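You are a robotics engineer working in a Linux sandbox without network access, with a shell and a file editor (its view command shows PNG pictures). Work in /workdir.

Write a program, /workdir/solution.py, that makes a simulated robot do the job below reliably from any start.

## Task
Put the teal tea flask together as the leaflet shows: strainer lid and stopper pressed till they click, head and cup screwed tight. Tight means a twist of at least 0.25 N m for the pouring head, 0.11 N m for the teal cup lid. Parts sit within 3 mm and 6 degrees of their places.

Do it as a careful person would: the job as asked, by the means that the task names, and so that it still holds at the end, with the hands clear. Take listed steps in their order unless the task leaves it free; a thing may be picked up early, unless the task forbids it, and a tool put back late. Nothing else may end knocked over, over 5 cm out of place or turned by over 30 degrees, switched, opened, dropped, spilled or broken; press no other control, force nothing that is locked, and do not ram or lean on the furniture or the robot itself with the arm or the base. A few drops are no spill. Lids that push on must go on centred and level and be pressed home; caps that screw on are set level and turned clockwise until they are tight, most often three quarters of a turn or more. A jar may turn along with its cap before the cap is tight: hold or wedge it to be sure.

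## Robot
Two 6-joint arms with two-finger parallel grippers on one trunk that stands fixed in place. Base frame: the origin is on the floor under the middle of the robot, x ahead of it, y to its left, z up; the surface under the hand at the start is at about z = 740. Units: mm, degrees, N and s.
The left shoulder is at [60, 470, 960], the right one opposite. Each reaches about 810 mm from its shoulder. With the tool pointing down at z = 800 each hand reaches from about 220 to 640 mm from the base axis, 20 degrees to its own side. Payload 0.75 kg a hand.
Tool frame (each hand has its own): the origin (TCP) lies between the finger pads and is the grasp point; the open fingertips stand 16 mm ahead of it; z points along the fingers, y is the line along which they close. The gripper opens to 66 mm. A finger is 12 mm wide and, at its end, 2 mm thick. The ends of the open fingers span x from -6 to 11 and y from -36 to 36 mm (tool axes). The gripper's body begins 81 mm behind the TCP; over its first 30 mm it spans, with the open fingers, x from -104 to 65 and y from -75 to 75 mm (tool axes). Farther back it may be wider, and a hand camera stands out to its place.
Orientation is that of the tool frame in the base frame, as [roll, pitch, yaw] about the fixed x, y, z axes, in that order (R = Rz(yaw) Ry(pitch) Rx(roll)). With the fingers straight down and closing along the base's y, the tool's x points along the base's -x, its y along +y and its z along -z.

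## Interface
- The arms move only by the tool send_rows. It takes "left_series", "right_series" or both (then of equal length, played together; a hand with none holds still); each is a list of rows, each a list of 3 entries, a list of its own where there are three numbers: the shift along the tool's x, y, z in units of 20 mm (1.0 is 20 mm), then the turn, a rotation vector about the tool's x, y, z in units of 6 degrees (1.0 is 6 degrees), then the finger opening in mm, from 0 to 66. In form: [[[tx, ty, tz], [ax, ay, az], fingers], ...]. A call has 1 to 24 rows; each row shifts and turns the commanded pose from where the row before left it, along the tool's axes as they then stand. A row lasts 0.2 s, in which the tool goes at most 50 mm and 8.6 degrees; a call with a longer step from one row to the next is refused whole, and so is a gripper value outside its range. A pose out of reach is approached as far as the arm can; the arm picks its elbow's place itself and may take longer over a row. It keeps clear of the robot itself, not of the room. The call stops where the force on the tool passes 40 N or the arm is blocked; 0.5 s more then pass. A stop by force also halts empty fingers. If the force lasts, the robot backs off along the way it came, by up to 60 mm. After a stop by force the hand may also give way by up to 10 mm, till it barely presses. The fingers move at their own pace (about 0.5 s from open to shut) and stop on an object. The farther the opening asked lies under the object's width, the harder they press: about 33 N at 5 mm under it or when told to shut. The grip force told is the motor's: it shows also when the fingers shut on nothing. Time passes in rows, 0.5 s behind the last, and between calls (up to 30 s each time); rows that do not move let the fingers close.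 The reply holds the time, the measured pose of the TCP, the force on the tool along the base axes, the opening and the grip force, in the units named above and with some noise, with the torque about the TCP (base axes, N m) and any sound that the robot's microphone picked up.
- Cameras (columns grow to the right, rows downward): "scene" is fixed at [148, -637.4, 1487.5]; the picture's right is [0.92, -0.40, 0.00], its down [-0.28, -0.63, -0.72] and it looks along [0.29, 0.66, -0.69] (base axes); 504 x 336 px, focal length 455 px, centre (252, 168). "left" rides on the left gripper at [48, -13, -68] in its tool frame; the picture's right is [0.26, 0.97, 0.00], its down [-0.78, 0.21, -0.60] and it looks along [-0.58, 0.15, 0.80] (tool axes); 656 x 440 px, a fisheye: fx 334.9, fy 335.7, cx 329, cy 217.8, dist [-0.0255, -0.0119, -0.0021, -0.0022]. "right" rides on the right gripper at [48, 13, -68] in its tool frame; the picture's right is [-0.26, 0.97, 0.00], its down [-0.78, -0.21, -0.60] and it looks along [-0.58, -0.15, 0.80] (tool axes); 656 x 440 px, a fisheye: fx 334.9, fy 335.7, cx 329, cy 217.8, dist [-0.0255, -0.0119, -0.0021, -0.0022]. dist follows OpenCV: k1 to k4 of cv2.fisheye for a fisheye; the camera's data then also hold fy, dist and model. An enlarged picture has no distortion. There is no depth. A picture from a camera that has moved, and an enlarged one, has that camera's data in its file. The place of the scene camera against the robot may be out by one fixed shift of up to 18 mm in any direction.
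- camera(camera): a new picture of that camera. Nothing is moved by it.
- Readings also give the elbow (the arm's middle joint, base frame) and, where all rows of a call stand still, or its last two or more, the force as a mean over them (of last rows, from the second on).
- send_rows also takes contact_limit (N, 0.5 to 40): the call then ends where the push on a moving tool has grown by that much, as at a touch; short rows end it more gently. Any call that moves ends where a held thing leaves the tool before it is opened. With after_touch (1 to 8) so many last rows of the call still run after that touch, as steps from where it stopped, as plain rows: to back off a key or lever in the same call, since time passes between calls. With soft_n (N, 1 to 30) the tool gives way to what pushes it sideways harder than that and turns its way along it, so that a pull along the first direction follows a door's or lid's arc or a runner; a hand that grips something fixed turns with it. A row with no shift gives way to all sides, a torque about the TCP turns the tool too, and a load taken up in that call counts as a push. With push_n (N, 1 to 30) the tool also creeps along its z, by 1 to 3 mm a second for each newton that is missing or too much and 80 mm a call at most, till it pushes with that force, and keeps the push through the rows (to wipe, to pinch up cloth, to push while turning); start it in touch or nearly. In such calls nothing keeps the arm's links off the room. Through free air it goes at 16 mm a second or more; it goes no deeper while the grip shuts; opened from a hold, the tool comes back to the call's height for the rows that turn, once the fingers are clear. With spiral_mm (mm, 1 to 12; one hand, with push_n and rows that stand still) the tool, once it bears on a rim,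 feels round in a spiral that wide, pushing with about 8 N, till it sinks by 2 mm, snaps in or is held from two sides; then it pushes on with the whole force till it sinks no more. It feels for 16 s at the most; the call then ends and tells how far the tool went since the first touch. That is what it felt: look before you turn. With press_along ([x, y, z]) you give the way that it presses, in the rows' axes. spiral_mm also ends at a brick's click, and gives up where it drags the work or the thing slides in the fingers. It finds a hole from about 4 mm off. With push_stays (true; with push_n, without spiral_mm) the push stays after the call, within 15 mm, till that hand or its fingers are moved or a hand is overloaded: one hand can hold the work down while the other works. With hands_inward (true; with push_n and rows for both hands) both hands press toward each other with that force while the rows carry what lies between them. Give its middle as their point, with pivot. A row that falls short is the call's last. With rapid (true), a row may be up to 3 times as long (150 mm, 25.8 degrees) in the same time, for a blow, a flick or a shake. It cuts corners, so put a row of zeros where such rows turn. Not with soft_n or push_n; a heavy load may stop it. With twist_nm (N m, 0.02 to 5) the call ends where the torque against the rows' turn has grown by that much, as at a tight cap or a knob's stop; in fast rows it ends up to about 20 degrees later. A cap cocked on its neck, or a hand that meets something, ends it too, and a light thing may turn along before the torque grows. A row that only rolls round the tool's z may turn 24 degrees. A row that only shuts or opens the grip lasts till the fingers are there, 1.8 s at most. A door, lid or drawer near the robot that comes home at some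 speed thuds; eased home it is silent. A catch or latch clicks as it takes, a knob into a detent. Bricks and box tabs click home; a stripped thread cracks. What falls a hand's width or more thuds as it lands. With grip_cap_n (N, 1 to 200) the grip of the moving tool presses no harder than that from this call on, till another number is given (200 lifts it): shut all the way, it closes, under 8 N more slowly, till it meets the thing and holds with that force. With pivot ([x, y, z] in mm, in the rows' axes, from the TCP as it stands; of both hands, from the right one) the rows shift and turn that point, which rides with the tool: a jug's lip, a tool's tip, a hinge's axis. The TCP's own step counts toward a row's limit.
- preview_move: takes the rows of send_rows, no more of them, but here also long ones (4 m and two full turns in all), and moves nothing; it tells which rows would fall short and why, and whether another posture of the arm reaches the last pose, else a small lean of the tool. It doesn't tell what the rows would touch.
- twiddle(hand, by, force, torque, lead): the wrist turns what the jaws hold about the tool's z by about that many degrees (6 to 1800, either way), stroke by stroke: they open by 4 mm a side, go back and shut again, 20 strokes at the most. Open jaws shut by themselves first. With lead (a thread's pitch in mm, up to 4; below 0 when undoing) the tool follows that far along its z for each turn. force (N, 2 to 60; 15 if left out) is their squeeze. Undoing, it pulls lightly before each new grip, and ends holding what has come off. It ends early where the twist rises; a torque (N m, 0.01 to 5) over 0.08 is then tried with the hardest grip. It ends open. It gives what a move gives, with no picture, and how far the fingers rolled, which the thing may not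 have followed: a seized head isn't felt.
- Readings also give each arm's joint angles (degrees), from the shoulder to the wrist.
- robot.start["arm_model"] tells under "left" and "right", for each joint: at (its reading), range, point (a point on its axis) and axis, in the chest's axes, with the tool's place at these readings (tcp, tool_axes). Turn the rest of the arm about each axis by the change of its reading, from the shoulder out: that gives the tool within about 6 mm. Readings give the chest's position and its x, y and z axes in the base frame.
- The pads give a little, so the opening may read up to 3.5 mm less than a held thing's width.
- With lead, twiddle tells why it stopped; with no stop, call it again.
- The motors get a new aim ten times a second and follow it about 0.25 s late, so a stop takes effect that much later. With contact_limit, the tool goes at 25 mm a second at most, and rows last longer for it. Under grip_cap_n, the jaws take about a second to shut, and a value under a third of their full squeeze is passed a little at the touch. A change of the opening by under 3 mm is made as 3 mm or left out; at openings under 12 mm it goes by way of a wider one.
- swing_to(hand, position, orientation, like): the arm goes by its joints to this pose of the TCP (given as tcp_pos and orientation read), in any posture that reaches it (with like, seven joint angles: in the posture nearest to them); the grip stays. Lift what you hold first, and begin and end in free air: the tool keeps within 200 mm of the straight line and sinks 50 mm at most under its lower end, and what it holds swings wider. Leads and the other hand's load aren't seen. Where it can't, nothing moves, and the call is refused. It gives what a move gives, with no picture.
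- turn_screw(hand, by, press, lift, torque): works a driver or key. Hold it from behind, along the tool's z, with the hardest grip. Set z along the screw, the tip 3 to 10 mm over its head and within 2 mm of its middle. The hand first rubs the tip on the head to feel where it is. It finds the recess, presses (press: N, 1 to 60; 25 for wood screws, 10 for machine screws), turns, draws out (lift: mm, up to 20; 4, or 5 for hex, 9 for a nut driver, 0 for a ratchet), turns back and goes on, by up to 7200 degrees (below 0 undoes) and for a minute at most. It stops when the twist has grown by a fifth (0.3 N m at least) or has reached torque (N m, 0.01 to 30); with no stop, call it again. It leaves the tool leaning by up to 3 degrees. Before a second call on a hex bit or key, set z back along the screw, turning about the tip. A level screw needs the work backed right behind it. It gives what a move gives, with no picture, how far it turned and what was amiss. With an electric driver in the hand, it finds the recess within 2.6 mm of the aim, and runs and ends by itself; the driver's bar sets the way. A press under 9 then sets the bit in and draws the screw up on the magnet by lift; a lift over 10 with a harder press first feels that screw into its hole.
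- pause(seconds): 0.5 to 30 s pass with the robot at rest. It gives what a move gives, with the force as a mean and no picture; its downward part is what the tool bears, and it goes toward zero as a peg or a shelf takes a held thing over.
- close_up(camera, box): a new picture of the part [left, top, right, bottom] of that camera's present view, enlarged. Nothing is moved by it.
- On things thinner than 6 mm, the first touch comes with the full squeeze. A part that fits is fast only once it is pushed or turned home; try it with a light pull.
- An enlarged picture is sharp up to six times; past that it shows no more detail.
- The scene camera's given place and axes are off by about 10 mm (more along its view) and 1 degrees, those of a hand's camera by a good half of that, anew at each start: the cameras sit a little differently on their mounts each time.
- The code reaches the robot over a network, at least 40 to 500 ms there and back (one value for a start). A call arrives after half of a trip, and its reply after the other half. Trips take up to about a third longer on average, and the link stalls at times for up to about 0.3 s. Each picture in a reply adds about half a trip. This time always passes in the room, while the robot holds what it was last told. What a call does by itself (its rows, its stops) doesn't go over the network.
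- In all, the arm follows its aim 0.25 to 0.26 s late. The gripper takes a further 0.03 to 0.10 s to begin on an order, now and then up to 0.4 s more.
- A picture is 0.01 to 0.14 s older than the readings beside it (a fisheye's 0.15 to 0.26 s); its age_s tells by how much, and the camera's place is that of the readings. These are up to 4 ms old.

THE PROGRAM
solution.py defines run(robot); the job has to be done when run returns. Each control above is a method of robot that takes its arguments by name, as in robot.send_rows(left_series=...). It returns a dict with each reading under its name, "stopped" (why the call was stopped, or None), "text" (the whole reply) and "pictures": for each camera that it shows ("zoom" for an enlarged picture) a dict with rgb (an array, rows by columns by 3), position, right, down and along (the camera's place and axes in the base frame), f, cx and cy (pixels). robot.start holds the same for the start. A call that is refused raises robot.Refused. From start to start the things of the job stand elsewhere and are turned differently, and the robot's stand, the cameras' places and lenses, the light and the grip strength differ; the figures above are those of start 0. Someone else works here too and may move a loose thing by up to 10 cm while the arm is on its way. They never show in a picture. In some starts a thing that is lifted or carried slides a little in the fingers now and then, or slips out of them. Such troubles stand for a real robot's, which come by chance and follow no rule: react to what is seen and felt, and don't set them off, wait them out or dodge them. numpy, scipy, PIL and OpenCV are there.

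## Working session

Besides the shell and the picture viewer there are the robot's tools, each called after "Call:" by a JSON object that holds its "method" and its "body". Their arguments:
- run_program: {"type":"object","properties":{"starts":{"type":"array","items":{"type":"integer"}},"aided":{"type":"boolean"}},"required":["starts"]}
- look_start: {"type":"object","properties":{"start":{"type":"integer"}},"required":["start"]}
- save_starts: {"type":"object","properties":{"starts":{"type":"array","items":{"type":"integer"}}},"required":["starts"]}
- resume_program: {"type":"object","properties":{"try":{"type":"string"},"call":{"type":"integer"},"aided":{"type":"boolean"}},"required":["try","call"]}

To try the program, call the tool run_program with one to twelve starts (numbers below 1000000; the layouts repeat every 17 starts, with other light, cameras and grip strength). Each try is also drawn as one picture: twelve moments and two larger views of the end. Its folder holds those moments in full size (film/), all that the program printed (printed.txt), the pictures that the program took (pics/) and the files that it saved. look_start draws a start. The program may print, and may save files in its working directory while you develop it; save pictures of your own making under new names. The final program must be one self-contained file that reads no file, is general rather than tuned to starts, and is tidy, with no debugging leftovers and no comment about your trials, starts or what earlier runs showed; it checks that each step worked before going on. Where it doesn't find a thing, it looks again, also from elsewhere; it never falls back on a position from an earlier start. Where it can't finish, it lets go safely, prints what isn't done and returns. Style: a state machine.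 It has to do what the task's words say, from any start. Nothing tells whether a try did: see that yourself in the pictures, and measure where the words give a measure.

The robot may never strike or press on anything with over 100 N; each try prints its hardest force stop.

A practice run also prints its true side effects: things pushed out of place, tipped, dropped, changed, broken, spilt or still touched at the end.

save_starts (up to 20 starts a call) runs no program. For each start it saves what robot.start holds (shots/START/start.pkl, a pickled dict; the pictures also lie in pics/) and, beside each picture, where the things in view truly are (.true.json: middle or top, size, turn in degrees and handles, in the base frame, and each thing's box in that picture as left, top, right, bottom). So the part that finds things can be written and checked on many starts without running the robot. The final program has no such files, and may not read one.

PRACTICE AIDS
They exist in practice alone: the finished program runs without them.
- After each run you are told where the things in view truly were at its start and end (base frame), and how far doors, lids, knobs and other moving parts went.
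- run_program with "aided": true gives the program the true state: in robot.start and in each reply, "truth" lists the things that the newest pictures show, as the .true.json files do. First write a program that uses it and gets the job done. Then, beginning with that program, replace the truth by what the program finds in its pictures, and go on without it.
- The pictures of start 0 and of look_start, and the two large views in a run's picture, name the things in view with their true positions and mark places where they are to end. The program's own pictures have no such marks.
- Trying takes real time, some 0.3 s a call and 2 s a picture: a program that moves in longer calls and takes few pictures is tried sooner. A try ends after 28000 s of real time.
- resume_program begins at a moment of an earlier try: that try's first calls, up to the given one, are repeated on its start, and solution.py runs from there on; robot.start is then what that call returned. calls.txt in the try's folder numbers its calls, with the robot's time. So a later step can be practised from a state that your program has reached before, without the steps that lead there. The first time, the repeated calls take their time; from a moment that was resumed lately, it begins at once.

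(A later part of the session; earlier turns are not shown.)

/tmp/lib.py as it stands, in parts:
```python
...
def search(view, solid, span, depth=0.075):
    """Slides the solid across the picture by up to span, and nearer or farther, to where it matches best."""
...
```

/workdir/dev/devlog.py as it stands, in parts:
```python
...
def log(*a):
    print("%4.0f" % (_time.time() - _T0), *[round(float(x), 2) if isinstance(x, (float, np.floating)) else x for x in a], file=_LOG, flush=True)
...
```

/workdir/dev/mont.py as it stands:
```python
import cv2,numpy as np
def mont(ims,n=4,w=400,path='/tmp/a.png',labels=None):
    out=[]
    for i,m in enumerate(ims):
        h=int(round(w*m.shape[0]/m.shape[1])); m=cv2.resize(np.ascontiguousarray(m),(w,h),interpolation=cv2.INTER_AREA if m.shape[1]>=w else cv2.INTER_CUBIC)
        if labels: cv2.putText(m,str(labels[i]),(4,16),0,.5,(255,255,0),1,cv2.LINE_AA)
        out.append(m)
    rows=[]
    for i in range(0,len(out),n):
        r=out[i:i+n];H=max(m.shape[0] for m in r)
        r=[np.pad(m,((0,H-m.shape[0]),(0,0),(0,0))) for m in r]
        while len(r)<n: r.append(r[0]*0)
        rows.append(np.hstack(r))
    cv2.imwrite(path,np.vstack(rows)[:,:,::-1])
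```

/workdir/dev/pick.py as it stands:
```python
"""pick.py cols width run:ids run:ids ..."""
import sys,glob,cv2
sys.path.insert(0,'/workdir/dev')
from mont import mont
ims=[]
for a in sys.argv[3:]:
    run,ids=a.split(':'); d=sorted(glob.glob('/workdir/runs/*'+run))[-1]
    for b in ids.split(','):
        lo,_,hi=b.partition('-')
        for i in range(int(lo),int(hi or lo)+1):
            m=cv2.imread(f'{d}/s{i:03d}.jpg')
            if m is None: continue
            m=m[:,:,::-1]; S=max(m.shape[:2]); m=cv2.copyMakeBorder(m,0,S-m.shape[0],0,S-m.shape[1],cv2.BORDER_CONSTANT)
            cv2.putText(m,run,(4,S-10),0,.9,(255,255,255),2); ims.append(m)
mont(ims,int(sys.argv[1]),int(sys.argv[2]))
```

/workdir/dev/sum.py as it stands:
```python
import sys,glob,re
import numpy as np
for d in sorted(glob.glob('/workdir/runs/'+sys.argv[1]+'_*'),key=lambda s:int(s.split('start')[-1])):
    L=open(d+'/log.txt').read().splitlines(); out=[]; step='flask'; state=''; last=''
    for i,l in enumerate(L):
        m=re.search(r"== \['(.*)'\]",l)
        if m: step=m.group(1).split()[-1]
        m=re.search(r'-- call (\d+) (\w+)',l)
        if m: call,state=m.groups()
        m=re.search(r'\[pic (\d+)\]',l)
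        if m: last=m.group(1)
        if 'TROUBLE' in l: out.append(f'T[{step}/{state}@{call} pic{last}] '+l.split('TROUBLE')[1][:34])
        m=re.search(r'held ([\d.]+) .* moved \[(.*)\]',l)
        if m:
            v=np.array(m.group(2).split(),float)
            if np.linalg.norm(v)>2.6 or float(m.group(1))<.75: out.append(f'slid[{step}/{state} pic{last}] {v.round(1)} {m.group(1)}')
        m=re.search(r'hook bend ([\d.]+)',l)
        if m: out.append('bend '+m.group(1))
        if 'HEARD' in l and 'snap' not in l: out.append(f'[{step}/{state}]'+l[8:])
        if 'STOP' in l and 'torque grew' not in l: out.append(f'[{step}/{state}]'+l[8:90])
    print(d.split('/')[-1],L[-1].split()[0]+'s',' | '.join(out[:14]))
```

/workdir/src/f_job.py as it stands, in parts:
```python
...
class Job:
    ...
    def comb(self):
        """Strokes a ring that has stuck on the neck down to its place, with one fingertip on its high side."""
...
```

Call:
{"method": "run_program", "body": {"starts": [41,43,47,48,45,44,36,37,35,40,50,38]}}

```text
start 41: the program ran to its end; ended at 1138 s after 664 calls; force stops 0; side effects: none; picture: runs/028_start41/film.png
truly, at the start (base frame, mm): teal flask body middle [547.0, -208.0, 802.0], turned 63.0 degrees; grip sleeve middle [556.0, 148.0, 765.0], turned 6.0 degrees; orange seal middle [440.0, 121.0, 754.0], turned -88.0 degrees; carry ring middle [437.0, 220.0, 755.0], turned 92.0 degrees; leaf basket middle [408.0, 25.0, 770.0], turned 85.0 degrees; strainer lid middle [531.0, 14.0, 750.0], turned -149.0 degrees; pouring head middle [335.0, 146.0, 764.0], turned 107.0 degrees; red stopper middle [471.0, -63.0, 749.0], turned 100.0 degrees; teal cup lid middle [250.0, -17.0, 765.0], turned -164.0 degrees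; ring rest middle [438.0, 176.0, 746.0], turned -88.0 degrees
truly, at the end (base frame, mm): teal flask body middle [276.0, -42.0, 802.0], turned 119.0 degrees; grip sleeve middle [276.0, -42.0, 775.0], turned -66.0 degrees; orange seal middle [276.0, -42.0, 842.0], turned -116.0 degrees; carry ring middle [279.0, -28.0, 847.0], turned 77.0 degrees; leaf basket middle [276.0, -43.0, 844.0], turned 75.0 degrees; strainer lid middle [276.0, -43.0, 879.0], turned -174.0 degrees; pouring head middle [276.0, -42.0, 874.0], turned 85.0 degrees; red stopper middle [276.0, -42.0, 902.0], turned 117.0 degrees; teal cup lid middle [276.0, -42.0, 892.0], turned -98.0 degrees; ring rest middle [438.0, 176.0, 746.0], turned -88.0 degrees
Trouble: the right arm was stopped in row 7 (right hand): the held thing left the tool; the commanded pose is now the measured one
Trouble: a part isn't where it was last seen
Trouble: the left arm was stopped in row 6 (left hand): the held thing left the tool; the commanded pose is now the measured one
Trouble: a part isn't where it was last seen
Trouble: a part isn't where it was last seen
The flask is put together.

start 43: the program ran to its end; ended at 950 s after 534 calls; force stops 0; side effects: none; picture: runs/028_start43/film.png
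truly, at the start (base frame, mm): teal flask body middle [453.0, -16.0, 802.0], turned -51.0 degrees; grip sleeve middle [306.0, 237.0, 765.0], turned -168.0 degrees; orange seal middle [525.0, 195.0, 754.0], turned -68.0 degrees; carry ring middle [488.0, 287.0, 755.0], turned 112.0 degrees; leaf basket middle [616.0, -140.0, 770.0], turned 141.0 degrees; strainer lid middle [377.0, 79.0, 750.0], turned 108.0 degrees; pouring head middle [320.0, -311.0, 764.0], turned -46.0 degrees; red stopper middle [547.0, 82.0, 749.0], turned 174.0 degrees; teal cup lid middle [332.0, 0.0, 765.0], turned -96.0 degrees; ring rest middle [505.0, 246.0, 746.0], turned -68.0 degrees; leaflet middle [780.0, -107.0, 873.0], turned -90.0 degrees
truly, at the end (base frame, mm): teal flask body middle [275.0, -43.0, 802.0], turned -67.0 degrees; grip sleeve middle [275.0, -43.0, 775.0], turned -180.0 degrees; orange seal middle [274.0, -43.0, 842.0], turned -62.0 degrees; carry ring middle [273.0, -28.0, 847.0], turned 97.0 degrees; leaf basket middle [274.0, -43.0, 844.0], turned 176.0 degrees; strainer lid middle [274.0, -43.0, 879.0], turned 94.0 degrees; pouring head middle [275.0, -43.0, 874.0], turned -16.0 degrees; red stopper middle [275.0, -43.0, 902.0], turned 100.0 degrees; teal cup lid middle [275.0, -43.0, 892.0], turned -20.0 degrees; ring rest middle [503.0, 245.0, 746.0], turned -69.0 degrees
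The flask is put together.

start 47: the program ran to its end; ended at 745 s after 407 calls; force stops 0; side effects: none; picture: runs/028_start47/film.png
truly, at the start (base frame, mm): teal flask body middle [494.0, -5.0, 802.0], turned -46.0 degrees; grip sleeve middle [495.0, 222.0, 765.0], turned 126.0 degrees; orange seal middle [378.0, 139.0, 754.0], turned -76.0 degrees; carry ring middle [354.0, 236.0, 755.0], turned 104.0 degrees; leaf basket middle [523.0, -261.0, 770.0], turned -136.0 degrees; strainer lid middle [441.0, -178.0, 750.0], turned 115.0 degrees; pouring head middle [267.0, 18.0, 764.0], turned -13.0 degrees; red stopper middle [552.0, -118.0, 749.0], turned 0.0 degrees; teal cup lid middle [258.0, -245.0, 765.0], turned -11.0 degrees; ring rest middle [365.0, 192.0, 746.0], turned -76.0 degrees; leaflet middle [731.0, -132.0, 873.0], turned -81.0 degrees
truly, at the end (base frame, mm): teal flask body middle [277.0, 20.0, 802.0], turned -31.0 degrees; grip sleeve middle [277.0, 20.0, 775.0], turned 82.0 degrees; orange seal middle [326.0, 26.0, 758.0], turned -59.0 degrees; carry ring middle [354.0, 236.0, 755.0], turned 104.0 degrees; leaf basket middle [523.0, -261.0, 770.0], turned -136.0 degrees; strainer lid middle [441.0, -178.0, 750.0], turned 115.0 degrees; pouring head middle [402.0, -318.0, 764.0], turned -165.0 degrees; red stopper middle [552.0, -118.0, 749.0], turned 0.0 degrees; teal cup lid middle [258.0, -245.0, 765.0], turned -11.0 degrees; ring rest middle [365.0, 192.0, 746.0], turned -76.0 degrees
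Trouble: the left arm was stopped in row 4 (left hand): the held thing left the tool; the commanded pose is now the measured one
Trouble: a part isn't where it was last seen
Trouble: a part isn't where it was last seen
Trouble: a part isn't where it was last seen
Trouble: a part isn't where it was last seen
Not done: orange seal, carry ring, leaf basket, strainer lid, pouring head, red stopper, cup lid

start 48: the program ran to its end; ended at 837 s after 520 calls; force stops 0; side effects: none; picture: runs/028_start48/film.png
truly, at the start (base frame, mm): teal flask body middle [415.0, -114.0, 802.0], turned -82.0 degrees; grip sleeve middle [279.0, 137.0, 765.0], turned 11.0 degrees; orange seal middle [478.0, -19.0, 754.0], turned -123.0 degrees; carry ring middle [532.0, 65.0, 755.0], turned 57.0 degrees; leaf basket middle [601.0, 225.0, 770.0], turned -25.0 degrees; strainer lid middle [626.0, 143.0, 750.0], turned -44.0 degrees; pouring head middle [508.0, -262.0, 764.0], turned 66.0 degrees; red stopper middle [603.0, -242.0, 749.0], turned -119.0 degrees; teal cup lid middle [584.0, -162.0, 765.0], turned 148.0 degrees; ring rest middle [508.0, 28.0, 746.0], turned -123.0 degrees
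truly, at the end (base frame, mm): teal flask body middle [305.0, -6.0, 802.0], turned -55.0 degrees; grip sleeve middle [305.0, -6.0, 775.0], turned 103.0 degrees; orange seal middle [306.0, -6.0, 842.0], turned -128.0 degrees; carry ring middle [311.0, 7.0, 847.0], turned 65.0 degrees; leaf basket middle [306.0, -7.0, 844.0], turned -74.0 degrees; strainer lid middle [306.0, -7.0, 879.0], turned -88.0 degrees; pouring head middle [305.0, -6.0, 874.0], turned 129.0 degrees; red stopper middle [305.0, -6.0, 902.0], turned -98.0 degrees; teal cup lid middle [305.0, -6.0, 892.0], turned 18.0 degrees
The flask is put together.

start 45: the program ran to its end; ended at 935 s after 567 calls; force stops 0; side effects: none; picture: runs/028_start45/film.png
truly, at the start (base frame, mm): teal flask body middle [481.0, 32.0, 802.0], turned 98.0 degrees; grip sleeve middle [313.0, 344.0, 765.0], turned -25.0 degrees; orange seal middle [461.0, 323.0, 754.0], turned -103.0 degrees; carry ring middle [483.0, 420.0, 755.0], turned 77.0 degrees; leaf basket middle [608.0, 109.0, 770.0], turned 99.0 degrees; strainer lid middle [319.0, 150.0, 750.0], turned -154.0 degrees; pouring head middle [297.0, -152.0, 764.0], turned 173.0 degrees; red stopper middle [367.0, -3.0, 749.0], turned -51.0 degrees; teal cup lid middle [465.0, 150.0, 765.0], turned -3.0 degrees
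truly, at the end (base frame, mm): teal flask body middle [340.0, 4.0, 802.0], turned 90.0 degrees; grip sleeve middle [340.0, 4.0, 775.0], turned -52.0 degrees; orange seal middle [341.0, 5.0, 842.0], turned -138.0 degrees; carry ring middle [350.0, -7.0, 847.0], turned -51.0 degrees; leaf basket middle [340.0, 4.0, 844.0], turned 48.0 degrees; strainer lid middle [340.0, 4.0, 879.0], turned 59.0 degrees; pouring head middle [340.0, 4.0, 874.0], turned -129.0 degrees; red stopper middle [340.0, 4.0, 902.0], turned 39.0 degrees; teal cup lid middle [340.0, 4.0, 892.0], turned 153.0 degrees; ring rest middle [473.0, 377.0, 746.0], turned -103.0 degrees
Trouble: a part isn't where it was last seen
The flask is put together.

start 44: the program ran to its end; ended at 1095 s after 573 calls; force stops 0; side effects: none; picture: runs/028_start44/film.png
truly, at the start (base frame, mm): teal flask body middle [420.0, -100.0, 802.0], turned -138.0 degrees; grip sleeve middle [569.0, -24.0, 765.0], turned 42.0 degrees; orange seal middle [466.0, 267.0, 754.0], turned -80.0 degrees; carry ring middle [449.0, 365.0, 755.0], turned 100.0 degrees; leaf basket middle [584.0, 378.0, 770.0], turned -170.0 degrees; strainer lid middle [307.0, 215.0, 750.0], turned -9.0 degrees; pouring head middle [389.0, 5.0, 764.0], turned -106.0 degrees; red stopper middle [446.0, 167.0, 749.0], turned 178.0 degrees; teal cup lid middle [583.0, -297.0, 765.0], turned -103.0 degrees; ring rest middle [457.0, 321.0, 746.0], turned -80.0 degrees
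truly, at the end (base frame, mm): teal flask body middle [284.0, 79.0, 802.0], turned -116.0 degrees; grip sleeve middle [284.0, 79.0, 775.0], turned 75.0 degrees; orange seal middle [284.0, 80.0, 842.0], turned -106.0 degrees; carry ring middle [281.0, 94.0, 847.0], turned 102.0 degrees; leaf basket middle [284.0, 80.0, 844.0], turned 144.0 degrees; strainer lid middle [284.0, 80.0, 879.0], turned -144.0 degrees; pouring head middle [284.0, 79.0, 874.0], turned -168.0 degrees; red stopper middle [284.0, 79.0, 902.0], turned 156.0 degrees; teal cup lid middle [284.0, 79.0, 892.0], turned 132.0 degrees; ring rest middle [457.0, 321.0, 746.0], turned -80.0 degrees
Trouble: a part isn't where it was last seen
The flask is put together.

start 36: the program ran to its end; ended at 661 s after 333 calls; force stops 0; side effects: none; picture: runs/028_start36/film.png
truly, at the start (base frame, mm): teal flask body middle [510.0, 61.0, 802.0], turned -147.0 degrees; grip sleeve middle [322.0, 182.0, 765.0], turned 143.0 degrees; orange seal middle [438.0, 259.0, 754.0], turned -117.0 degrees; carry ring middle [483.0, 348.0, 755.0], turned 63.0 degrees; leaf basket middle [322.0, 11.0, 770.0], turned 3.0 degrees; strainer lid middle [540.0, 177.0, 750.0], turned -4.0 degrees; pouring head middle [458.0, -31.0, 764.0], turned 18.0 degrees; red stopper middle [365.0, -222.0, 749.0], turned 147.0 degrees; teal cup lid middle [531.0, -253.0, 765.0], turned -44.0 degrees; ring rest middle [463.0, 308.0, 746.0], turned -117.0 degrees
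truly, at the end (base frame, mm): teal flask body middle [330.0, 97.0, 802.0], turned -159.0 degrees; grip sleeve middle [330.0, 97.0, 775.0], turned 149.0 degrees; orange seal middle [330.0, 97.0, 857.0], turned -134.0 degrees; carry ring middle [485.0, 352.0, 755.0], turned 62.0 degrees; leaf basket middle [322.0, 11.0, 770.0], turned 3.0 degrees; strainer lid middle [540.0, 177.0, 750.0], turned -4.0 degrees; pouring head middle [458.0, -31.0, 764.0], turned 18.0 degrees; red stopper middle [365.0, -222.0, 749.0], turned 147.0 degrees; teal cup lid middle [531.0, -253.0, 765.0], turned -44.0 degrees; ring rest middle [465.0, 314.0, 746.0], turned -118.0 degrees
Trouble: the orange seal isn't to be seen on the flask
Trouble: the orange seal isn't to be seen on the flask
Trouble: the orange seal isn't to be seen on the flask
Trouble: the orange seal isn't to be seen on the flask
Not done: orange seal, carry ring, leaf basket, strainer lid, pouring head, red stopper, cup lid

start 37: the program ran to its end; ended at 953 s after 529 calls; force stops 0; side effects: none; picture: runs/028_start37/film.png
truly, at the start (base frame, mm): teal flask body middle [503.0, -98.0, 802.0], turned 137.0 degrees; grip sleeve middle [306.0, 143.0, 765.0], turned 79.0 degrees; orange seal middle [505.0, 257.0, 754.0], turned -72.0 degrees; carry ring middle [474.0, 352.0, 755.0], turned 108.0 degrees; leaf basket middle [378.0, -97.0, 770.0], turned 15.0 degrees; strainer lid middle [424.0, 143.0, 750.0], turned 48.0 degrees; pouring head middle [470.0, 34.0, 764.0], turned 165.0 degrees; red stopper middle [382.0, -12.0, 749.0], turned 107.0 degrees; teal cup lid middle [405.0, -174.0, 765.0], turned -23.0 degrees; ring rest middle [488.0, 310.0, 746.0], turned -72.0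 degrees; leaflet middle [737.0, 8.0, 873.0], turned -86.0 degrees
truly, at the end (base frame, mm): teal flask body middle [281.0, 14.0, 802.0], turned 160.0 degrees; grip sleeve middle [281.0, 14.0, 775.0], turned 32.0 degrees; orange seal middle [281.0, 15.0, 842.0], turned -94.0 degrees; carry ring middle [280.0, 29.0, 847.0], turned 96.0 degrees; pouring head middle [281.0, 14.0, 874.0], turned 144.0 degrees; teal cup lid middle [281.0, 14.0, 892.0], turned -180.0 degrees; ring rest middle [488.0, 310.0, 746.0], turned -72.0 degrees
The flask is put together.

start 35: the program ran to its end; ended at 1008 s after 606 calls; force stops 0; side effects: none; picture: runs/028_start35/film.png
truly, at the start (base frame, mm): teal flask body middle [510.0, 53.0, 802.0], turned -151.0 degrees; grip sleeve middle [674.0, 278.0, 765.0], turned -86.0 degrees; orange seal middle [397.0, 184.0, 754.0], turned -80.0 degrees; carry ring middle [379.0, 282.0, 755.0], turned 100.0 degrees; leaf basket middle [312.0, 57.0, 770.0], turned -158.0 degrees; strainer lid middle [512.0, 210.0, 750.0], turned 61.0 degrees; pouring head middle [374.0, -350.0, 764.0], turned 13.0 degrees; red stopper middle [595.0, 52.0, 749.0], turned -175.0 degrees; teal cup lid middle [440.0, -73.0, 765.0], turned -167.0 degrees; ring rest middle [387.0, 238.0, 746.0], turned -80.0 degrees
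truly, at the end (base frame, mm): teal flask body middle [287.0, -36.0, 802.0], turned 172.0 degrees; grip sleeve middle [287.0, -37.0, 775.0], turned -154.0 degrees; orange seal middle [287.0, -36.0, 842.0], turned -109.0 degrees; carry ring middle [289.0, -22.0, 847.0], turned 83.0 degrees; strainer lid middle [286.0, -36.0, 879.0], turned 64.0 degrees; pouring head middle [287.0, -36.0, 874.0], turned 21.0 degrees; red stopper middle [287.0, -36.0, 902.0], turned 141.0 degrees; teal cup lid middle [287.0, -36.0, 892.0], turned -50.0 degrees; ring rest middle [387.0, 238.0, 746.0], turned -80.0 degrees
Trouble: a part isn't where it was last seen
The flask is put together.

start 40: the program ran to its end; ended at 983 s after 532 calls; force stops 0; side effects: none; picture: runs/028_start40/film.png
truly, at the start (base frame, mm): teal flask body middle [456.0, 87.0, 802.0], turned 6.0 degrees; grip sleeve middle [455.0, -52.0, 765.0], turned 169.0 degrees; orange seal middle [521.0, 309.0, 754.0], turned -92.0 degrees; carry ring middle [524.0, 409.0, 755.0], turned 88.0 degrees; leaf basket middle [327.0, -11.0, 770.0], turned -3.0 degrees; strainer lid middle [588.0, 111.0, 750.0], turned -174.0 degrees; pouring head middle [383.0, 191.0, 764.0], turned 151.0 degrees; red stopper middle [543.0, -41.0, 749.0], turned 9.0 degrees; teal cup lid middle [563.0, -159.0, 765.0], turned -152.0 degrees; ring rest middle [523.0, 364.0, 746.0], turned -92.0 degrees; leaflet middle [739.0, 56.0, 873.0], turned -87.0 degrees
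truly, at the end (base frame, mm): teal flask body middle [282.0, 61.0, 802.0], turned -16.0 degrees; grip sleeve middle [282.0, 61.0, 775.0], turned -173.0 degrees; carry ring middle [279.0, 75.0, 847.0], turned 103.0 degrees; strainer lid middle [282.0, 61.0, 879.0], turned 124.0 degrees; pouring head middle [282.0, 61.0, 874.0], turned 124.0 degrees; red stopper middle [282.0, 61.0, 902.0], turned 61.0 degrees; teal cup lid middle [282.0, 61.0, 892.0], turned 81.0 degrees; ring rest middle [521.0, 362.0, 746.0], turned -93.0 degrees
The flask is put together.

start 50: the program ran to its end; ended at 707 s after 332 calls; force stops 0; side effects: none; picture: runs/028_start50/film.png
truly, at the start (base frame, mm): teal flask body middle [519.0, -43.0, 802.0], turned 46.0 degrees; grip sleeve middle [561.0, 106.0, 765.0], turned 14.0 degrees; orange seal middle [387.0, 126.0, 754.0], turned -98.0 degrees; carry ring middle [401.0, 225.0, 755.0], turned 82.0 degrees; leaf basket middle [333.0, -93.0, 770.0], turned -116.0 degrees; strainer lid middle [531.0, 198.0, 750.0], turned 35.0 degrees; pouring head middle [382.0, -180.0, 764.0], turned -92.0 degrees; red stopper middle [406.0, -88.0, 749.0], turned 75.0 degrees; teal cup lid middle [586.0, -194.0, 765.0], turned 7.0 degrees; ring rest middle [395.0, 181.0, 746.0], turned -98.0 degrees
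truly, at the end (base frame, mm): teal flask body middle [278.0, 22.0, 802.0], turned 73.0 degrees; grip sleeve middle [278.0, 22.0, 775.0], turned -40.0 degrees; orange seal middle [278.0, 22.0, 858.0], turned -166.0 degrees; carry ring middle [401.0, 231.0, 755.0], turned 83.0 degrees; leaf basket middle [333.0, -93.0, 770.0], turned -116.0 degrees; strainer lid middle [531.0, 198.0, 750.0], turned 35.0 degrees; pouring head middle [382.0, -180.0, 764.0], turned -92.0 degrees; red stopper middle [406.0, -88.0, 749.0], turned 75.0 degrees; teal cup lid middle [586.0, -194.0, 765.0], turned 7.0 degrees; ring rest middle [395.0, 187.0, 746.0], turned -97.0 degrees
Trouble: the orange seal isn't to be seen on the flask
Trouble: the orange seal isn't to be seen on the flask
Trouble: the orange seal isn't to be seen on the flask
Trouble: the orange seal isn't to be seen on the flask
Not done: orange seal, carry ring, leaf basket, strainer lid, pouring head, red stopper, cup lid

start 38: the program ran to its end; ended at 831 s after 521 calls; force stops 0; side effects: none; picture: runs/028_start38/film.png
truly, at the start (base frame, mm): teal flask body middle [322.0, 65.0, 802.0], turned -32.0 degrees; grip sleeve middle [441.0, 128.0, 765.0], turned 5.0 degrees; orange seal middle [478.0, 230.0, 754.0], turned -89.0 degrees; carry ring middle [477.0, 329.0, 755.0], turned 91.0 degrees; leaf basket middle [563.0, 31.0, 770.0], turned -64.0 degrees; strainer lid middle [358.0, 439.0, 750.0], turned -22.0 degrees; pouring head middle [378.0, -49.0, 764.0], turned -18.0 degrees; red stopper middle [558.0, -73.0, 749.0], turned 132.0 degrees; teal cup lid middle [459.0, -284.0, 765.0], turned -71.0 degrees; ring rest middle [478.0, 285.0, 746.0], turned -89.0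 degrees
truly, at the end (base frame, mm): teal flask body middle [305.0, 80.0, 802.0], turned -36.0 degrees; grip sleeve middle [305.0, 80.0, 775.0], turned -14.0 degrees; orange seal middle [305.0, 80.0, 842.0], turned -130.0 degrees; carry ring middle [300.0, 94.0, 847.0], turned 109.0 degrees; leaf basket middle [304.0, 79.0, 844.0], turned -90.0 degrees; pouring head middle [305.0, 80.0, 874.0], turned -23.0 degrees; red stopper middle [305.0, 80.0, 902.0], turned 160.0 degrees; teal cup lid middle [305.0, 80.0, 892.0], turned 142.0 degrees; ring rest middle [478.0, 285.0, 746.0], turned -89.0 degrees
The flask is put together.
```

```bash
cd /workdir; python3 dev/sum.py 028; cat > dev/rings.py <<'E'
import glob,re,sys
for d in sorted(glob.glob('/workdir/runs/'+sys.argv[1]+'_*')):
    step=''; out=[]
    for l in open(d+'/log.txt'):
        m=re.search(r"== \['(.*)'\]",l)
        if m: step=m.group(1)
        if step in('orange seal','carry ring'):
            m=re.search(r'inspect \[.*?\] [\d.]+ \[(.*?)\] tilt ([\d.]+) ([\d.]+)',l)
            if m: out.append('=> z%.1f t%.0f %s |'%(float(m.group(1).split()[2]),float(m.group(2)),m.group(3)))
            m=re.search(r'hooked \[(.*?)\] \[(.*?)\]( tip (\S+))?',l)
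            if m: out.append('hk(%s; %s %s)'%(' '.join('%.1f'%float(x) for x in m.group(1).split()),m.group(2).split()[2],m.group(4) or ''))
            m=re.search(r'swung ([\d.]+)',l)
            if m: out.append('sw%.0f'%float(m.group(1)))
            m=re.search(r'combed ([\d.]+) \[(.*?)\]',l)
            if m: out.append('comb(%s)'%' '.join('%.1f'%float(x) for x in m.group(2).split()))
            m=re.search(r'pitch (\d+)',l)
            if m: out.append('p'+m.group(1))
    print(d.split('/')[-1],' '.join(out[:22]))
E
python3 dev/rings.py 028
```

```text
028_start35 2194s T[sleeve/take@80 pic5]  a part isn't where it was last se
028_start36 1163s T[seal/inspect@146 pic23]  the orange seal isn't to be seen  | T[seal/inspect@206 pic24]  the orange seal isn't to be seen  | T[seal/inspect@265 pic25]  the orange seal isn't to be seen  | T[seal/inspect@324 pic26]  the orange seal isn't to be seen 
028_start37 2019s 
028_start38 1840s 
028_start40 2005s 
028_start41 2376s [flask/take]STOP right stopped in row 7 (right hand): the held thing left the tool; the comman | T[flask/take@38 pic2]  the right arm was stopped in row  | slid[flask/recover pic3] [ 2.7 12.2  4.8] 0.05 | T[flask/recover@49 pic4]  a part isn't where it was last se | [sleeve/take]STOP left stopped in row 6 (left hand): the held thing left the tool; the commande | T[sleeve/take@133 pic14]  the left arm was stopped in row 6 | slid[sleeve/recover pic15] [ 4.1 -9.6 -3.5] 0.15 | T[sleeve/recover@146 pic16]  a part isn't where it was last se | T[sleeve/take@189 pic17]  a part isn't where it was last se | slid[basket/align pic47] [0.8 0.  3.1] 0.91
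028_start43 2095s 
028_start44 2280s T[basket/take@213 pic35]  a part isn't where it was last se
028_start45 2083s T[basket/take@196 pic37]  a part isn't where it was last se | slid[basket/align pic40] [ 0.8 -2.7  3.3] 0.94 | slid[lid/align pic76] [ 1.8 -1.5  2.9] 0.95
028_start47 1282s [seal/align]HEARD thud | [seal/align]STOP left stopped in row 4 (left hand): the held thing left the tool; the commande | T[seal/align@163 pic18]  the left arm was stopped in row 4 | T[seal/take@221 pic19]  a part isn't where it was last se | T[seal/take@280 pic20]  a part isn't where it was last se | T[seal/take@339 pic21]  a part isn't where it was last se | T[seal/take@398 pic22]  a part isn't where it was last se
028_start48 1901s slid[ring/align pic24] [0.9 2.9 1. ] 0.98
028_start50 1181s T[seal/inspect@145 pic23]  the orange seal isn't to be seen  | T[seal/inspect@205 pic24]  the orange seal isn't to be seen  | T[seal/inspect@264 pic25]  the orange seal isn't to be seen  | T[seal/inspect@323 pic26]  the orange seal isn't to be seen 
028_start35 p0 sw0 hk(-1.8 -0.6 120.8; -0.15 1.36) => z-0.3 t0 0.92 | p0 sw0 hk(-0.7 0.9 113.9; -0. ) sw0 => z0.1 t0 0.85 |
028_start36 p0 sw0 hk(-0.9 -0.8 121.4; -0.15 0.78) => z15.8 t18 0.85 | comb(0.1 -0.9 5.2) comb(-0.4 -2.1 6.7) => z12.8 t14 0.36 | => z12.6 t6 0.37 | => z12.4 t6 0.40 | => z12.8 t17 0.38 |
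028_start37 p0 sw0 hk(-1.4 -1.6 120.7; -0.15 0.32) => z-0.3 t1 0.87 | p0 sw0 hk(-0.2 -0.3 116.2; 0. ) sw0 => z0.5 t1 0.84 |
028_start38 p0 sw0 hk(-2.1 -1.6 121.2; -0.15 0.84) => z-0.4 t0 0.93 | p0 sw0 hk(-0.2 0.0 116.7; 0. ) sw0 => z-0.1 t0 0.89 |
028_start40 p0 sw0 hk(-1.1 -0.3 121.2; -0.15 0.61) => z-0.6 t0 0.87 | p0 sw0 hk(0.4 -0.4 118.2; 0. ) sw1 => z-0.1 t0 0.74 |
028_start41 p0 sw0 hk(-2.1 0.4 121.7; -0.16 1.01) => z-0.7 t0 0.90 | p0 sw0 hk(0.0 -0.3 115.5; -0. ) sw1 => z-0.3 t1 0.84 |
028_start43 p0 sw0 hk(-1.5 -0.9 121.3; -0.16 0.54) => z-0.3 t0 0.89 | p0 sw0 hk(0.1 1.4 114.6; -0. ) sw0 => z0.1 t0 0.85 |
028_start44 p0 sw0 hk(-1.5 -1.5 121.4; -0.15 2.65) => z16.4 t15 0.91 | comb(-0.6 -1.9 3.7) comb(2.0 -2.8 10.8) => z-0.4 t0 0.92 | p0 sw0 hk(0.6 -0.8 118.8; 0.01 ) sw0 => z0.1 t0 0.87 |
028_start45 p0 sw0 hk(-0.7 -0.8 119.8; -0.16 0.82) => z-0.3 t0 0.91 | p0 sw0 hk(-0.2 -0.8 117.6; -0.01 ) sw2 => z0.2 t0 0.92 |
028_start47 p0 p36 p36 p36 p36
028_start48 p9 sw0 hk(-1.7 1.3 120.1; -0.16 0.14) => z-0.6 t0 0.89 | p36 sw0 hk(0.7 1.7 120.8; -0. ) sw0 => z-0.1 t0 0.83 |
028_start50 p0 sw0 hk(-1.3 -0.4 124.7; -0.15 2.14) => z16.6 t15 0.93 | comb(0.6 -1.4 4.1) comb(1.0 -2.3 7.9) => z16.9 t16 0.49 | => z15.7 t3 0.50 | => z17.3 t16 0.49 | => z16.4 t17 0.49 |
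```

```bash
cd /workdir; python3 dev/pick.py 4 400 028_start36:20-23 028_start50:20-23 028_start44:20-23
```

```text
(no output)
```

View /tmp/a.png

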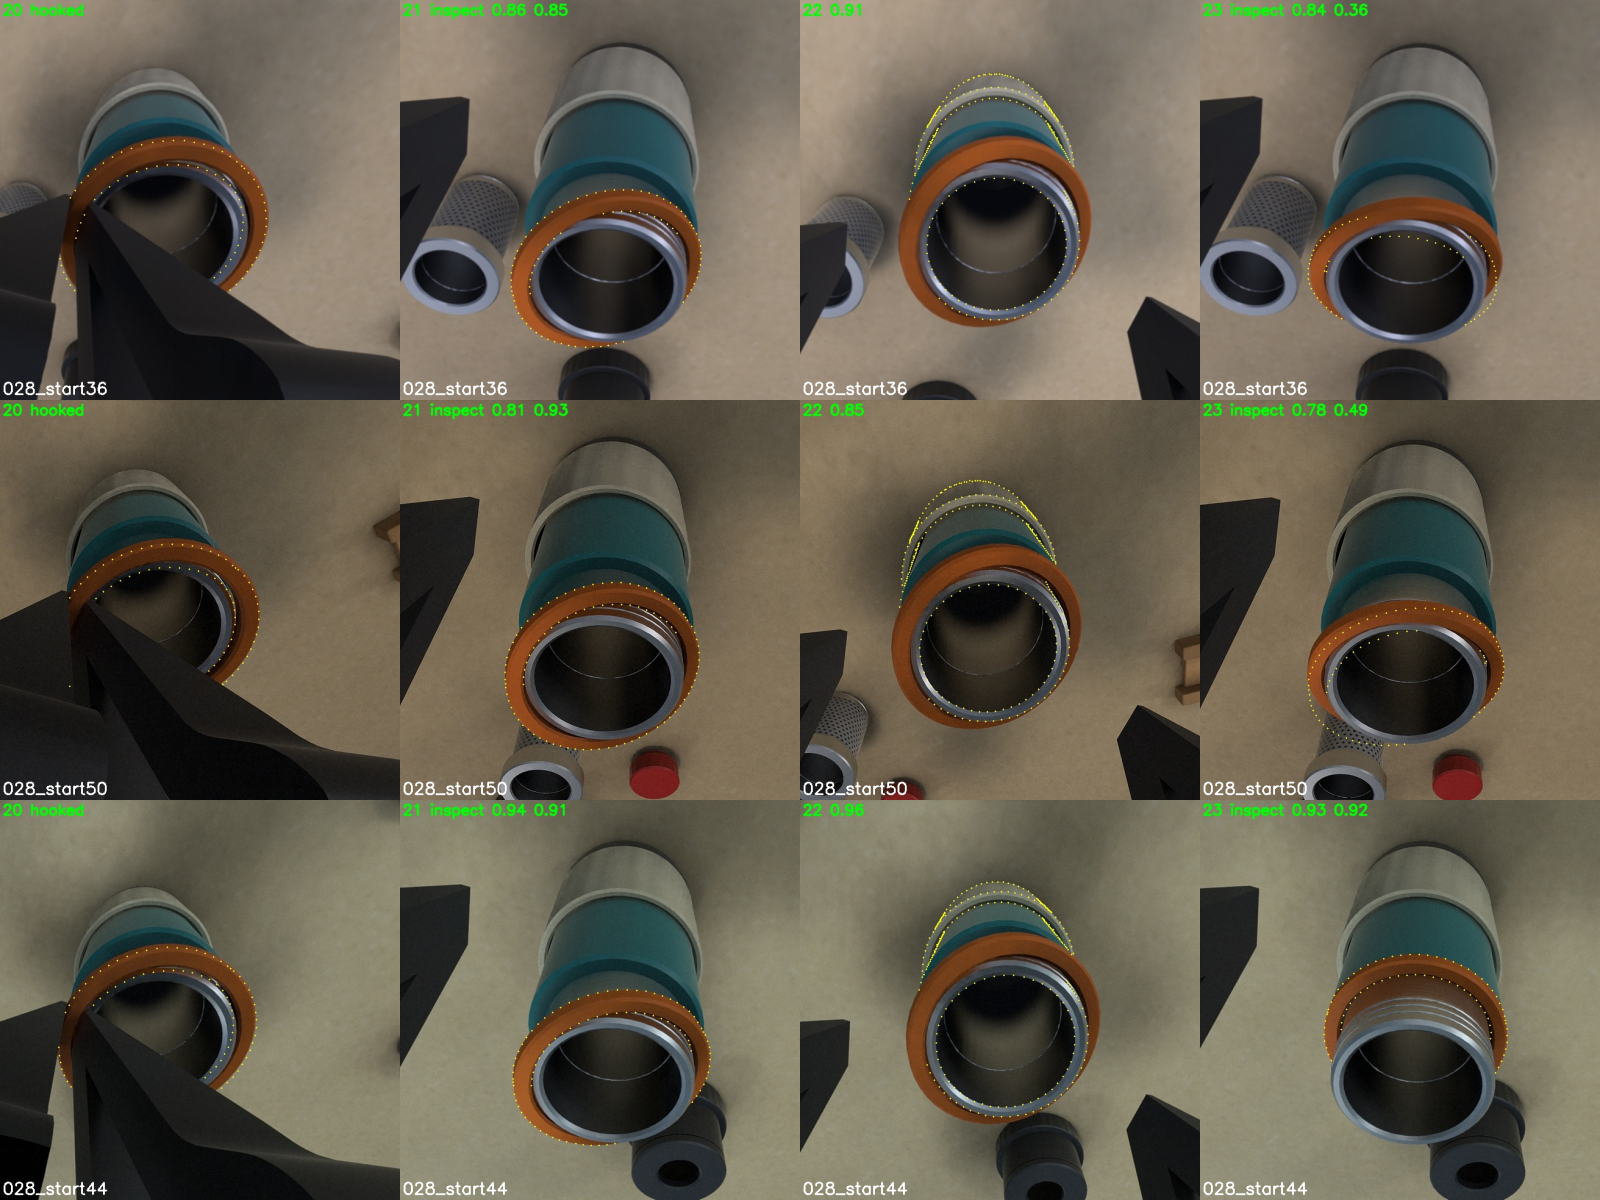

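```bash
cd /workdir && python3 - <<'E'
import glob,re
for d in sorted(glob.glob('/workdir/runs/02[568]_*')):
    step=''; out=[]
    for l in open(d+'/log.txt'):
        m=re.search(r"== \['(.*)'\]",l)
        if m: step=m.group(1)
        if step=='orange seal' and len(out)<12 and not any('=>' in o for o in out):
            m=re.search(r'gripped ([\d.]+) ([\d.]+) \[(.*?)\]',l)
            if m: out.append('w%s F%s z%.1f'%(m.group(1),m.group(2),float(m.group(3).split()[2])))
            m=re.search(r'  held [\d.]+ \[(.*?)\] \[(.*?)\]',l)
            if m and not any('held' in o for o in out):
                p=[float(x) for x in m.group(1).split()]; a=[float(x) for x in m.group(2).split()]
                out.append('held z%.1f near %.1f ax %.2f %.2f'%(p[2],p[2]+p[1]*a[1]/a[2]-16,a[0],a[1]))
            m=re.search(r'hooked \[(.*?)\] \[(.*?)\]( tip (\S+))?',l)
            if m:
                p=[float(x) for x in m.group(1).split()]; a=[float(x) for x in m.group(2).split()]
                out.append('pull %.1f side %.1f nearz %.1f tip %s'%(p[0]*a[0]+p[1]*a[1],p[0]*a[1]-p[1]*a[0],p[2]-24*a[2]-124.1,m.group(4)))
            m=re.search(r'inspect \[.*?\] [\d.]+ \[(.*?)\] tilt ([\d.]+) ([\d.]+)',l)
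            if m: out.append('=> z%.1f t%.0f'%(float(m.group(1).split()[2]),float(m.group(2))))
    if out: print(d.split('/')[-1],' '.join(out))
E
grep -h combed runs/028*/log.txt; grep -B3 -A12 "held thing" runs/028_start41/log.txt | cut -c1-170 | head -40
```

```text
025_start1 w4.1 F13.6 z17.7 held z16.1 near 0.1 ax -0.00 -0.00 pull -0.8 side 0.6 nearz 0.5 tip None => z-0.4 t0
025_start10 w4.0 F14.2 z18.3 held z17.7 near 1.9 ax -0.17 -0.01 pull -0.8 side 0.9 nearz 0.4 tip None => z15.3 t12
025_start11 w3.9 F13.7 z17.5 held z16.1 near 0.4 ax -0.00 -0.01 pull -0.9 side 0.1 nearz 0.3 tip None => z-0.6 t0
025_start2 w4.3 F13.3 z17.6 held z17.6 near 1.9 ax -0.16 -0.01 pull -0.6 side 0.4 nearz -0.1 tip None => z-0.3 t0
025_start3 w4.3 F13.7 z16.6 held z16.2 near 0.5 ax 0.00 -0.01 pull -0.7 side 0.6 nearz 0.6 tip None => z-0.8 t0
025_start4 w4.0 F13.7 z17.3 held z16.3 near 0.5 ax 0.00 -0.01 pull -1.0 side 1.3 nearz 0.2 tip None => z-0.6 t0
025_start5 w4.0 F13.9 z17.8 held z17.2 near 1.5 ax -0.00 -0.01 pull -0.4 side -0.4 nearz -0.7 tip None => z-0.4 t0
025_start6 w3.8 F13.9 z17.7 held z17.7 near 2.1 ax 0.00 -0.02 pull -0.8 side 1.6 nearz -1.4 tip None => z-0.1 t0
025_start8 w4.3 F13.7 z16.4 held z16.6 near 0.8 ax 0.00 -0.01 pull -0.5 side -0.2 nearz -0.5 tip None => z-0.4 t1
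026_start0 w3.9 F14.5 z16.8 held z17.6 near 1.6 ax -0.01 -0.00 pull -0.1 side 0.1 nearz -1.2 tip None => z-0.3 t0
026_start13 w3.8 F13.5 z18.9 held z18.8 near 3.3 ax -0.31 -0.02 pull -1.8 side 0.6 nearz -0.7 tip None => z-0.6 t0
026_start14 w4.2 F14.0 z18.2 held z17.7 near 2.2 ax -0.17 0.02 pull -0.8 side -0.6 nearz -0.8 tip None => z-0.5 t1
026_start15 w3.8 F13.8 z17.4 held z17.0 near 1.2 ax -0.00 -0.01 pull -1.2 side 0.5 nearz -0.3 tip None => z-0.4 t1
026_start16 w3.9 F13.6 z17.4 held z16.8 near 1.3 ax 0.00 -0.02 pull -0.6 side 0.4 nearz -0.1 tip None => z-0.4 t0
026_start20 w4.4 F13.5 z17.6 held z16.3 near 0.8 ax 0.00 -0.02 pull -2.1 side 1.0 nearz 0.5 tip None => z-0.5 t1
026_start24 w3.4 F13.3 z18.9 held z17.0 near 1.8 ax -0.45 -0.03 pull -0.6 side -0.6 nearz -0.3 tip None => z-0.6 t0
026_start26 w3.1 F13.8 z18.8 held z17.2 near 1.8 ax -0.58 -0.02 pull -0.2 side 0.6 nearz 1.0 tip None => z-0.4 t0
026_start7 w3.5 F10.4 z19.1 held z17.8 near 2.9 ax -0.42 -0.04 pull -0.5 side 0.1 nearz -0.8 tip None => z9.7 t34
026_start9 w3.5 F13.3 z19.9 held z16.4 near 2.1 ax -0.58 -0.06 pull -1.2 side 1.1 nearz 2.1 tip None => z34.2 t1
028_start35 w4.4 F11.9 z17.5 held z16.9 near 0.9 ax -0.01 -0.00 pull -1.8 side -0.1 nearz 0.2 tip 1.36 => z-0.3 t0
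028_start36 w3.7 F13.6 z17.1 held z16.2 near 0.4 ax 0.00 -0.01 pull -1.2 side 0.1 nearz 0.9 tip 0.78 => z15.8 t18
028_start37 w4.1 F13.8 z16.7 held z16.7 near 0.9 ax 0.00 -0.01 pull -1.9 side 0.8 nearz 0.2 tip 0.32 => z-0.3 t1
028_start38 w3.8 F14.5 z17.7 held z16.5 near 0.7 ax 0.00 -0.01 pull -2.6 side 0.3 nearz 0.7 tip 0.84 => z-0.4 t0
028_start40 w3.4 F32.2 z16.7 held z16.4 near 0.6 ax 0.00 -0.01 pull -1.1 side -0.3 nearz 0.7 tip 0.61 => z-0.6 t0
028_start41 w3.9 F13.7 z17.1 held z16.3 near 0.6 ax -0.00 -0.01 pull -1.8 side -1.2 nearz 1.5 tip 1.01 => z-0.7 t0
028_start43 w4.2 F13.6 z17.1 held z16.0 near 0.2 ax 0.00 -0.01 pull -1.7 side 0.2 nearz 1.0 tip 0.54 => z-0.3 t0
028_start44 w4.2 F14.9 z17.5 held z16.7 near 0.7 ax 0.01 0.00 pull -2.0 side 0.6 nearz 0.9 tip 2.65 => z16.4 t15
028_start45 w3.9 F13.7 z17.8 held z17.3 near 1.6 ax -0.01 -0.01 pull -1.0 side 0.4 nearz -0.4 tip 0.82 => z-0.3 t0
028_start47 w3.8 F13.3 z16.5
028_start48 w4.1 F13.7 z17.9 held z18.0 near 2.5 ax -0.16 0.02 pull -2.1 side -0.3 nearz -0.1 tip 0.14 => z-0.6 t0
028_start50 w3.7 F13.7 z16.9 held z15.0 near -0.7 ax 0.01 -0.01 pull -1.3 side -0.2 nearz 4.2 tip 2.14 => z16.6 t15
 594    combed 122.1 [ 0.13 -0.87  5.2 ] [ 0.19 -0.97  7.75]
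 598    combed 113.3 [-0.38 -2.11  6.74] [-1.21  0.33  8.95]
 714    combed 122.1 [-0.58 -1.88  3.74] [ 0.02 -1.6   5.12]
 720    combed 113.3 [ 2.05 -2.75 10.82] [-0.28 -0.48 18.18]
 595    combed 122.1 [ 0.62 -1.43  4.12] [-0.18 -0.36  6.18]
 599    combed 113.3 [ 0.96 -2.3   7.93] [-0.48  0.44 10.1 ]
 360       [pic 2] 0.90
 362       settle [-0.55 -1.19 -0.63 -0.14  0.12 -0.03]
 364    gripped 56.9 16.6 [ 3.05  1.31 50.62] [-0.01 -0.   -1.  ]
 366    STOP right stopped in row 7 (right hand): the held thing left the tool; the commanded pose is now the measured one [0.3 0.6 0.6] 24.6
 366 TROUBLE the right arm was stopped in row 7 (right hand): the held thing left the tool; the commanded pose is now the measured one
 366 -- call 49 recover
 409       [pic 3] held 0.05
 409    held 0.05 [-6.    9.71 45.88] [ 0.4  -0.   -0.92] 0.0 moved [ 2.73 12.25  4.84]
 418       [pic 4] 0.02
 418 TROUBLE a part isn't where it was last seen
 418 -- call 60 recover
 423 -- call 64 survey
 491 survey {'pouring head': (4, 340.0, 146.0), 'carry ring': (4, 443.0, 205.0), 'orange seal': (5, 445.0, 121.0), 'flask body': (5, 552.0, -210.0), 'leaf basket': (4, 41
 491 -- call 92 plan
 539 station [280. -40. 740.] -36.72 ['cup lid'] [array([-1.18,  0.37, -0.32,  3.07, -1.02, -0.2 , -0.43, -0.13, -0.18,  0.02,  0.28]), array([-0.51,  0.32, -0.28,  0.82,
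 539 -- call 92 make_room
 539 -- call 92 take
--
 679       settle [ 0.31 -0.12 -1.32  0.16  0.03 -0.1 ]
 680       settle [-0.25 -0.16 -0.21  0.13  0.12 -0.04]
 681    gripped 58.1 9.7 [14.98 -0.23 51.9 ] [-0.3   0.   -0.95]
 684    STOP left stopped in row 6 (left hand): the held thing left the tool; the commanded pose is now the measured one [ 0.5 -0.5  1. ] 30.0
 684 TROUBLE the left arm was stopped in row 6 (left hand): the held thing left the tool; the commanded pose is now the measured one
 684 -- call 146 recover
 712       [pic 15] held 0.15
 712    held 0.15 [ 9.17 -8.42 57.64] [-0.43  0.01 -0.9 ] 0.0 moved [ 4.14 -9.57 -3.5 ]
 720       [pic 16] 0.00
 720 TROUBLE a part isn't where it was last seen
 720 -- call 157 recover
 724 -- call 161 survey
 800 survey {'orange seal': (4, 445.0, 121.0), 'pouring head': (4, 340.0, 147.0), 'carry ring': (4, 443.0, 206.0), 'leaf basket': (4, 413.0, 25.0), 'cup lid': (3, 322.0, 
 800 -- call 189 take
 800    grip grip sleeve left score 23 yaw -10 pitch 18
 807       [pic 17] 0.09
 807 TROUBLE a part isn't where it was last seen
```

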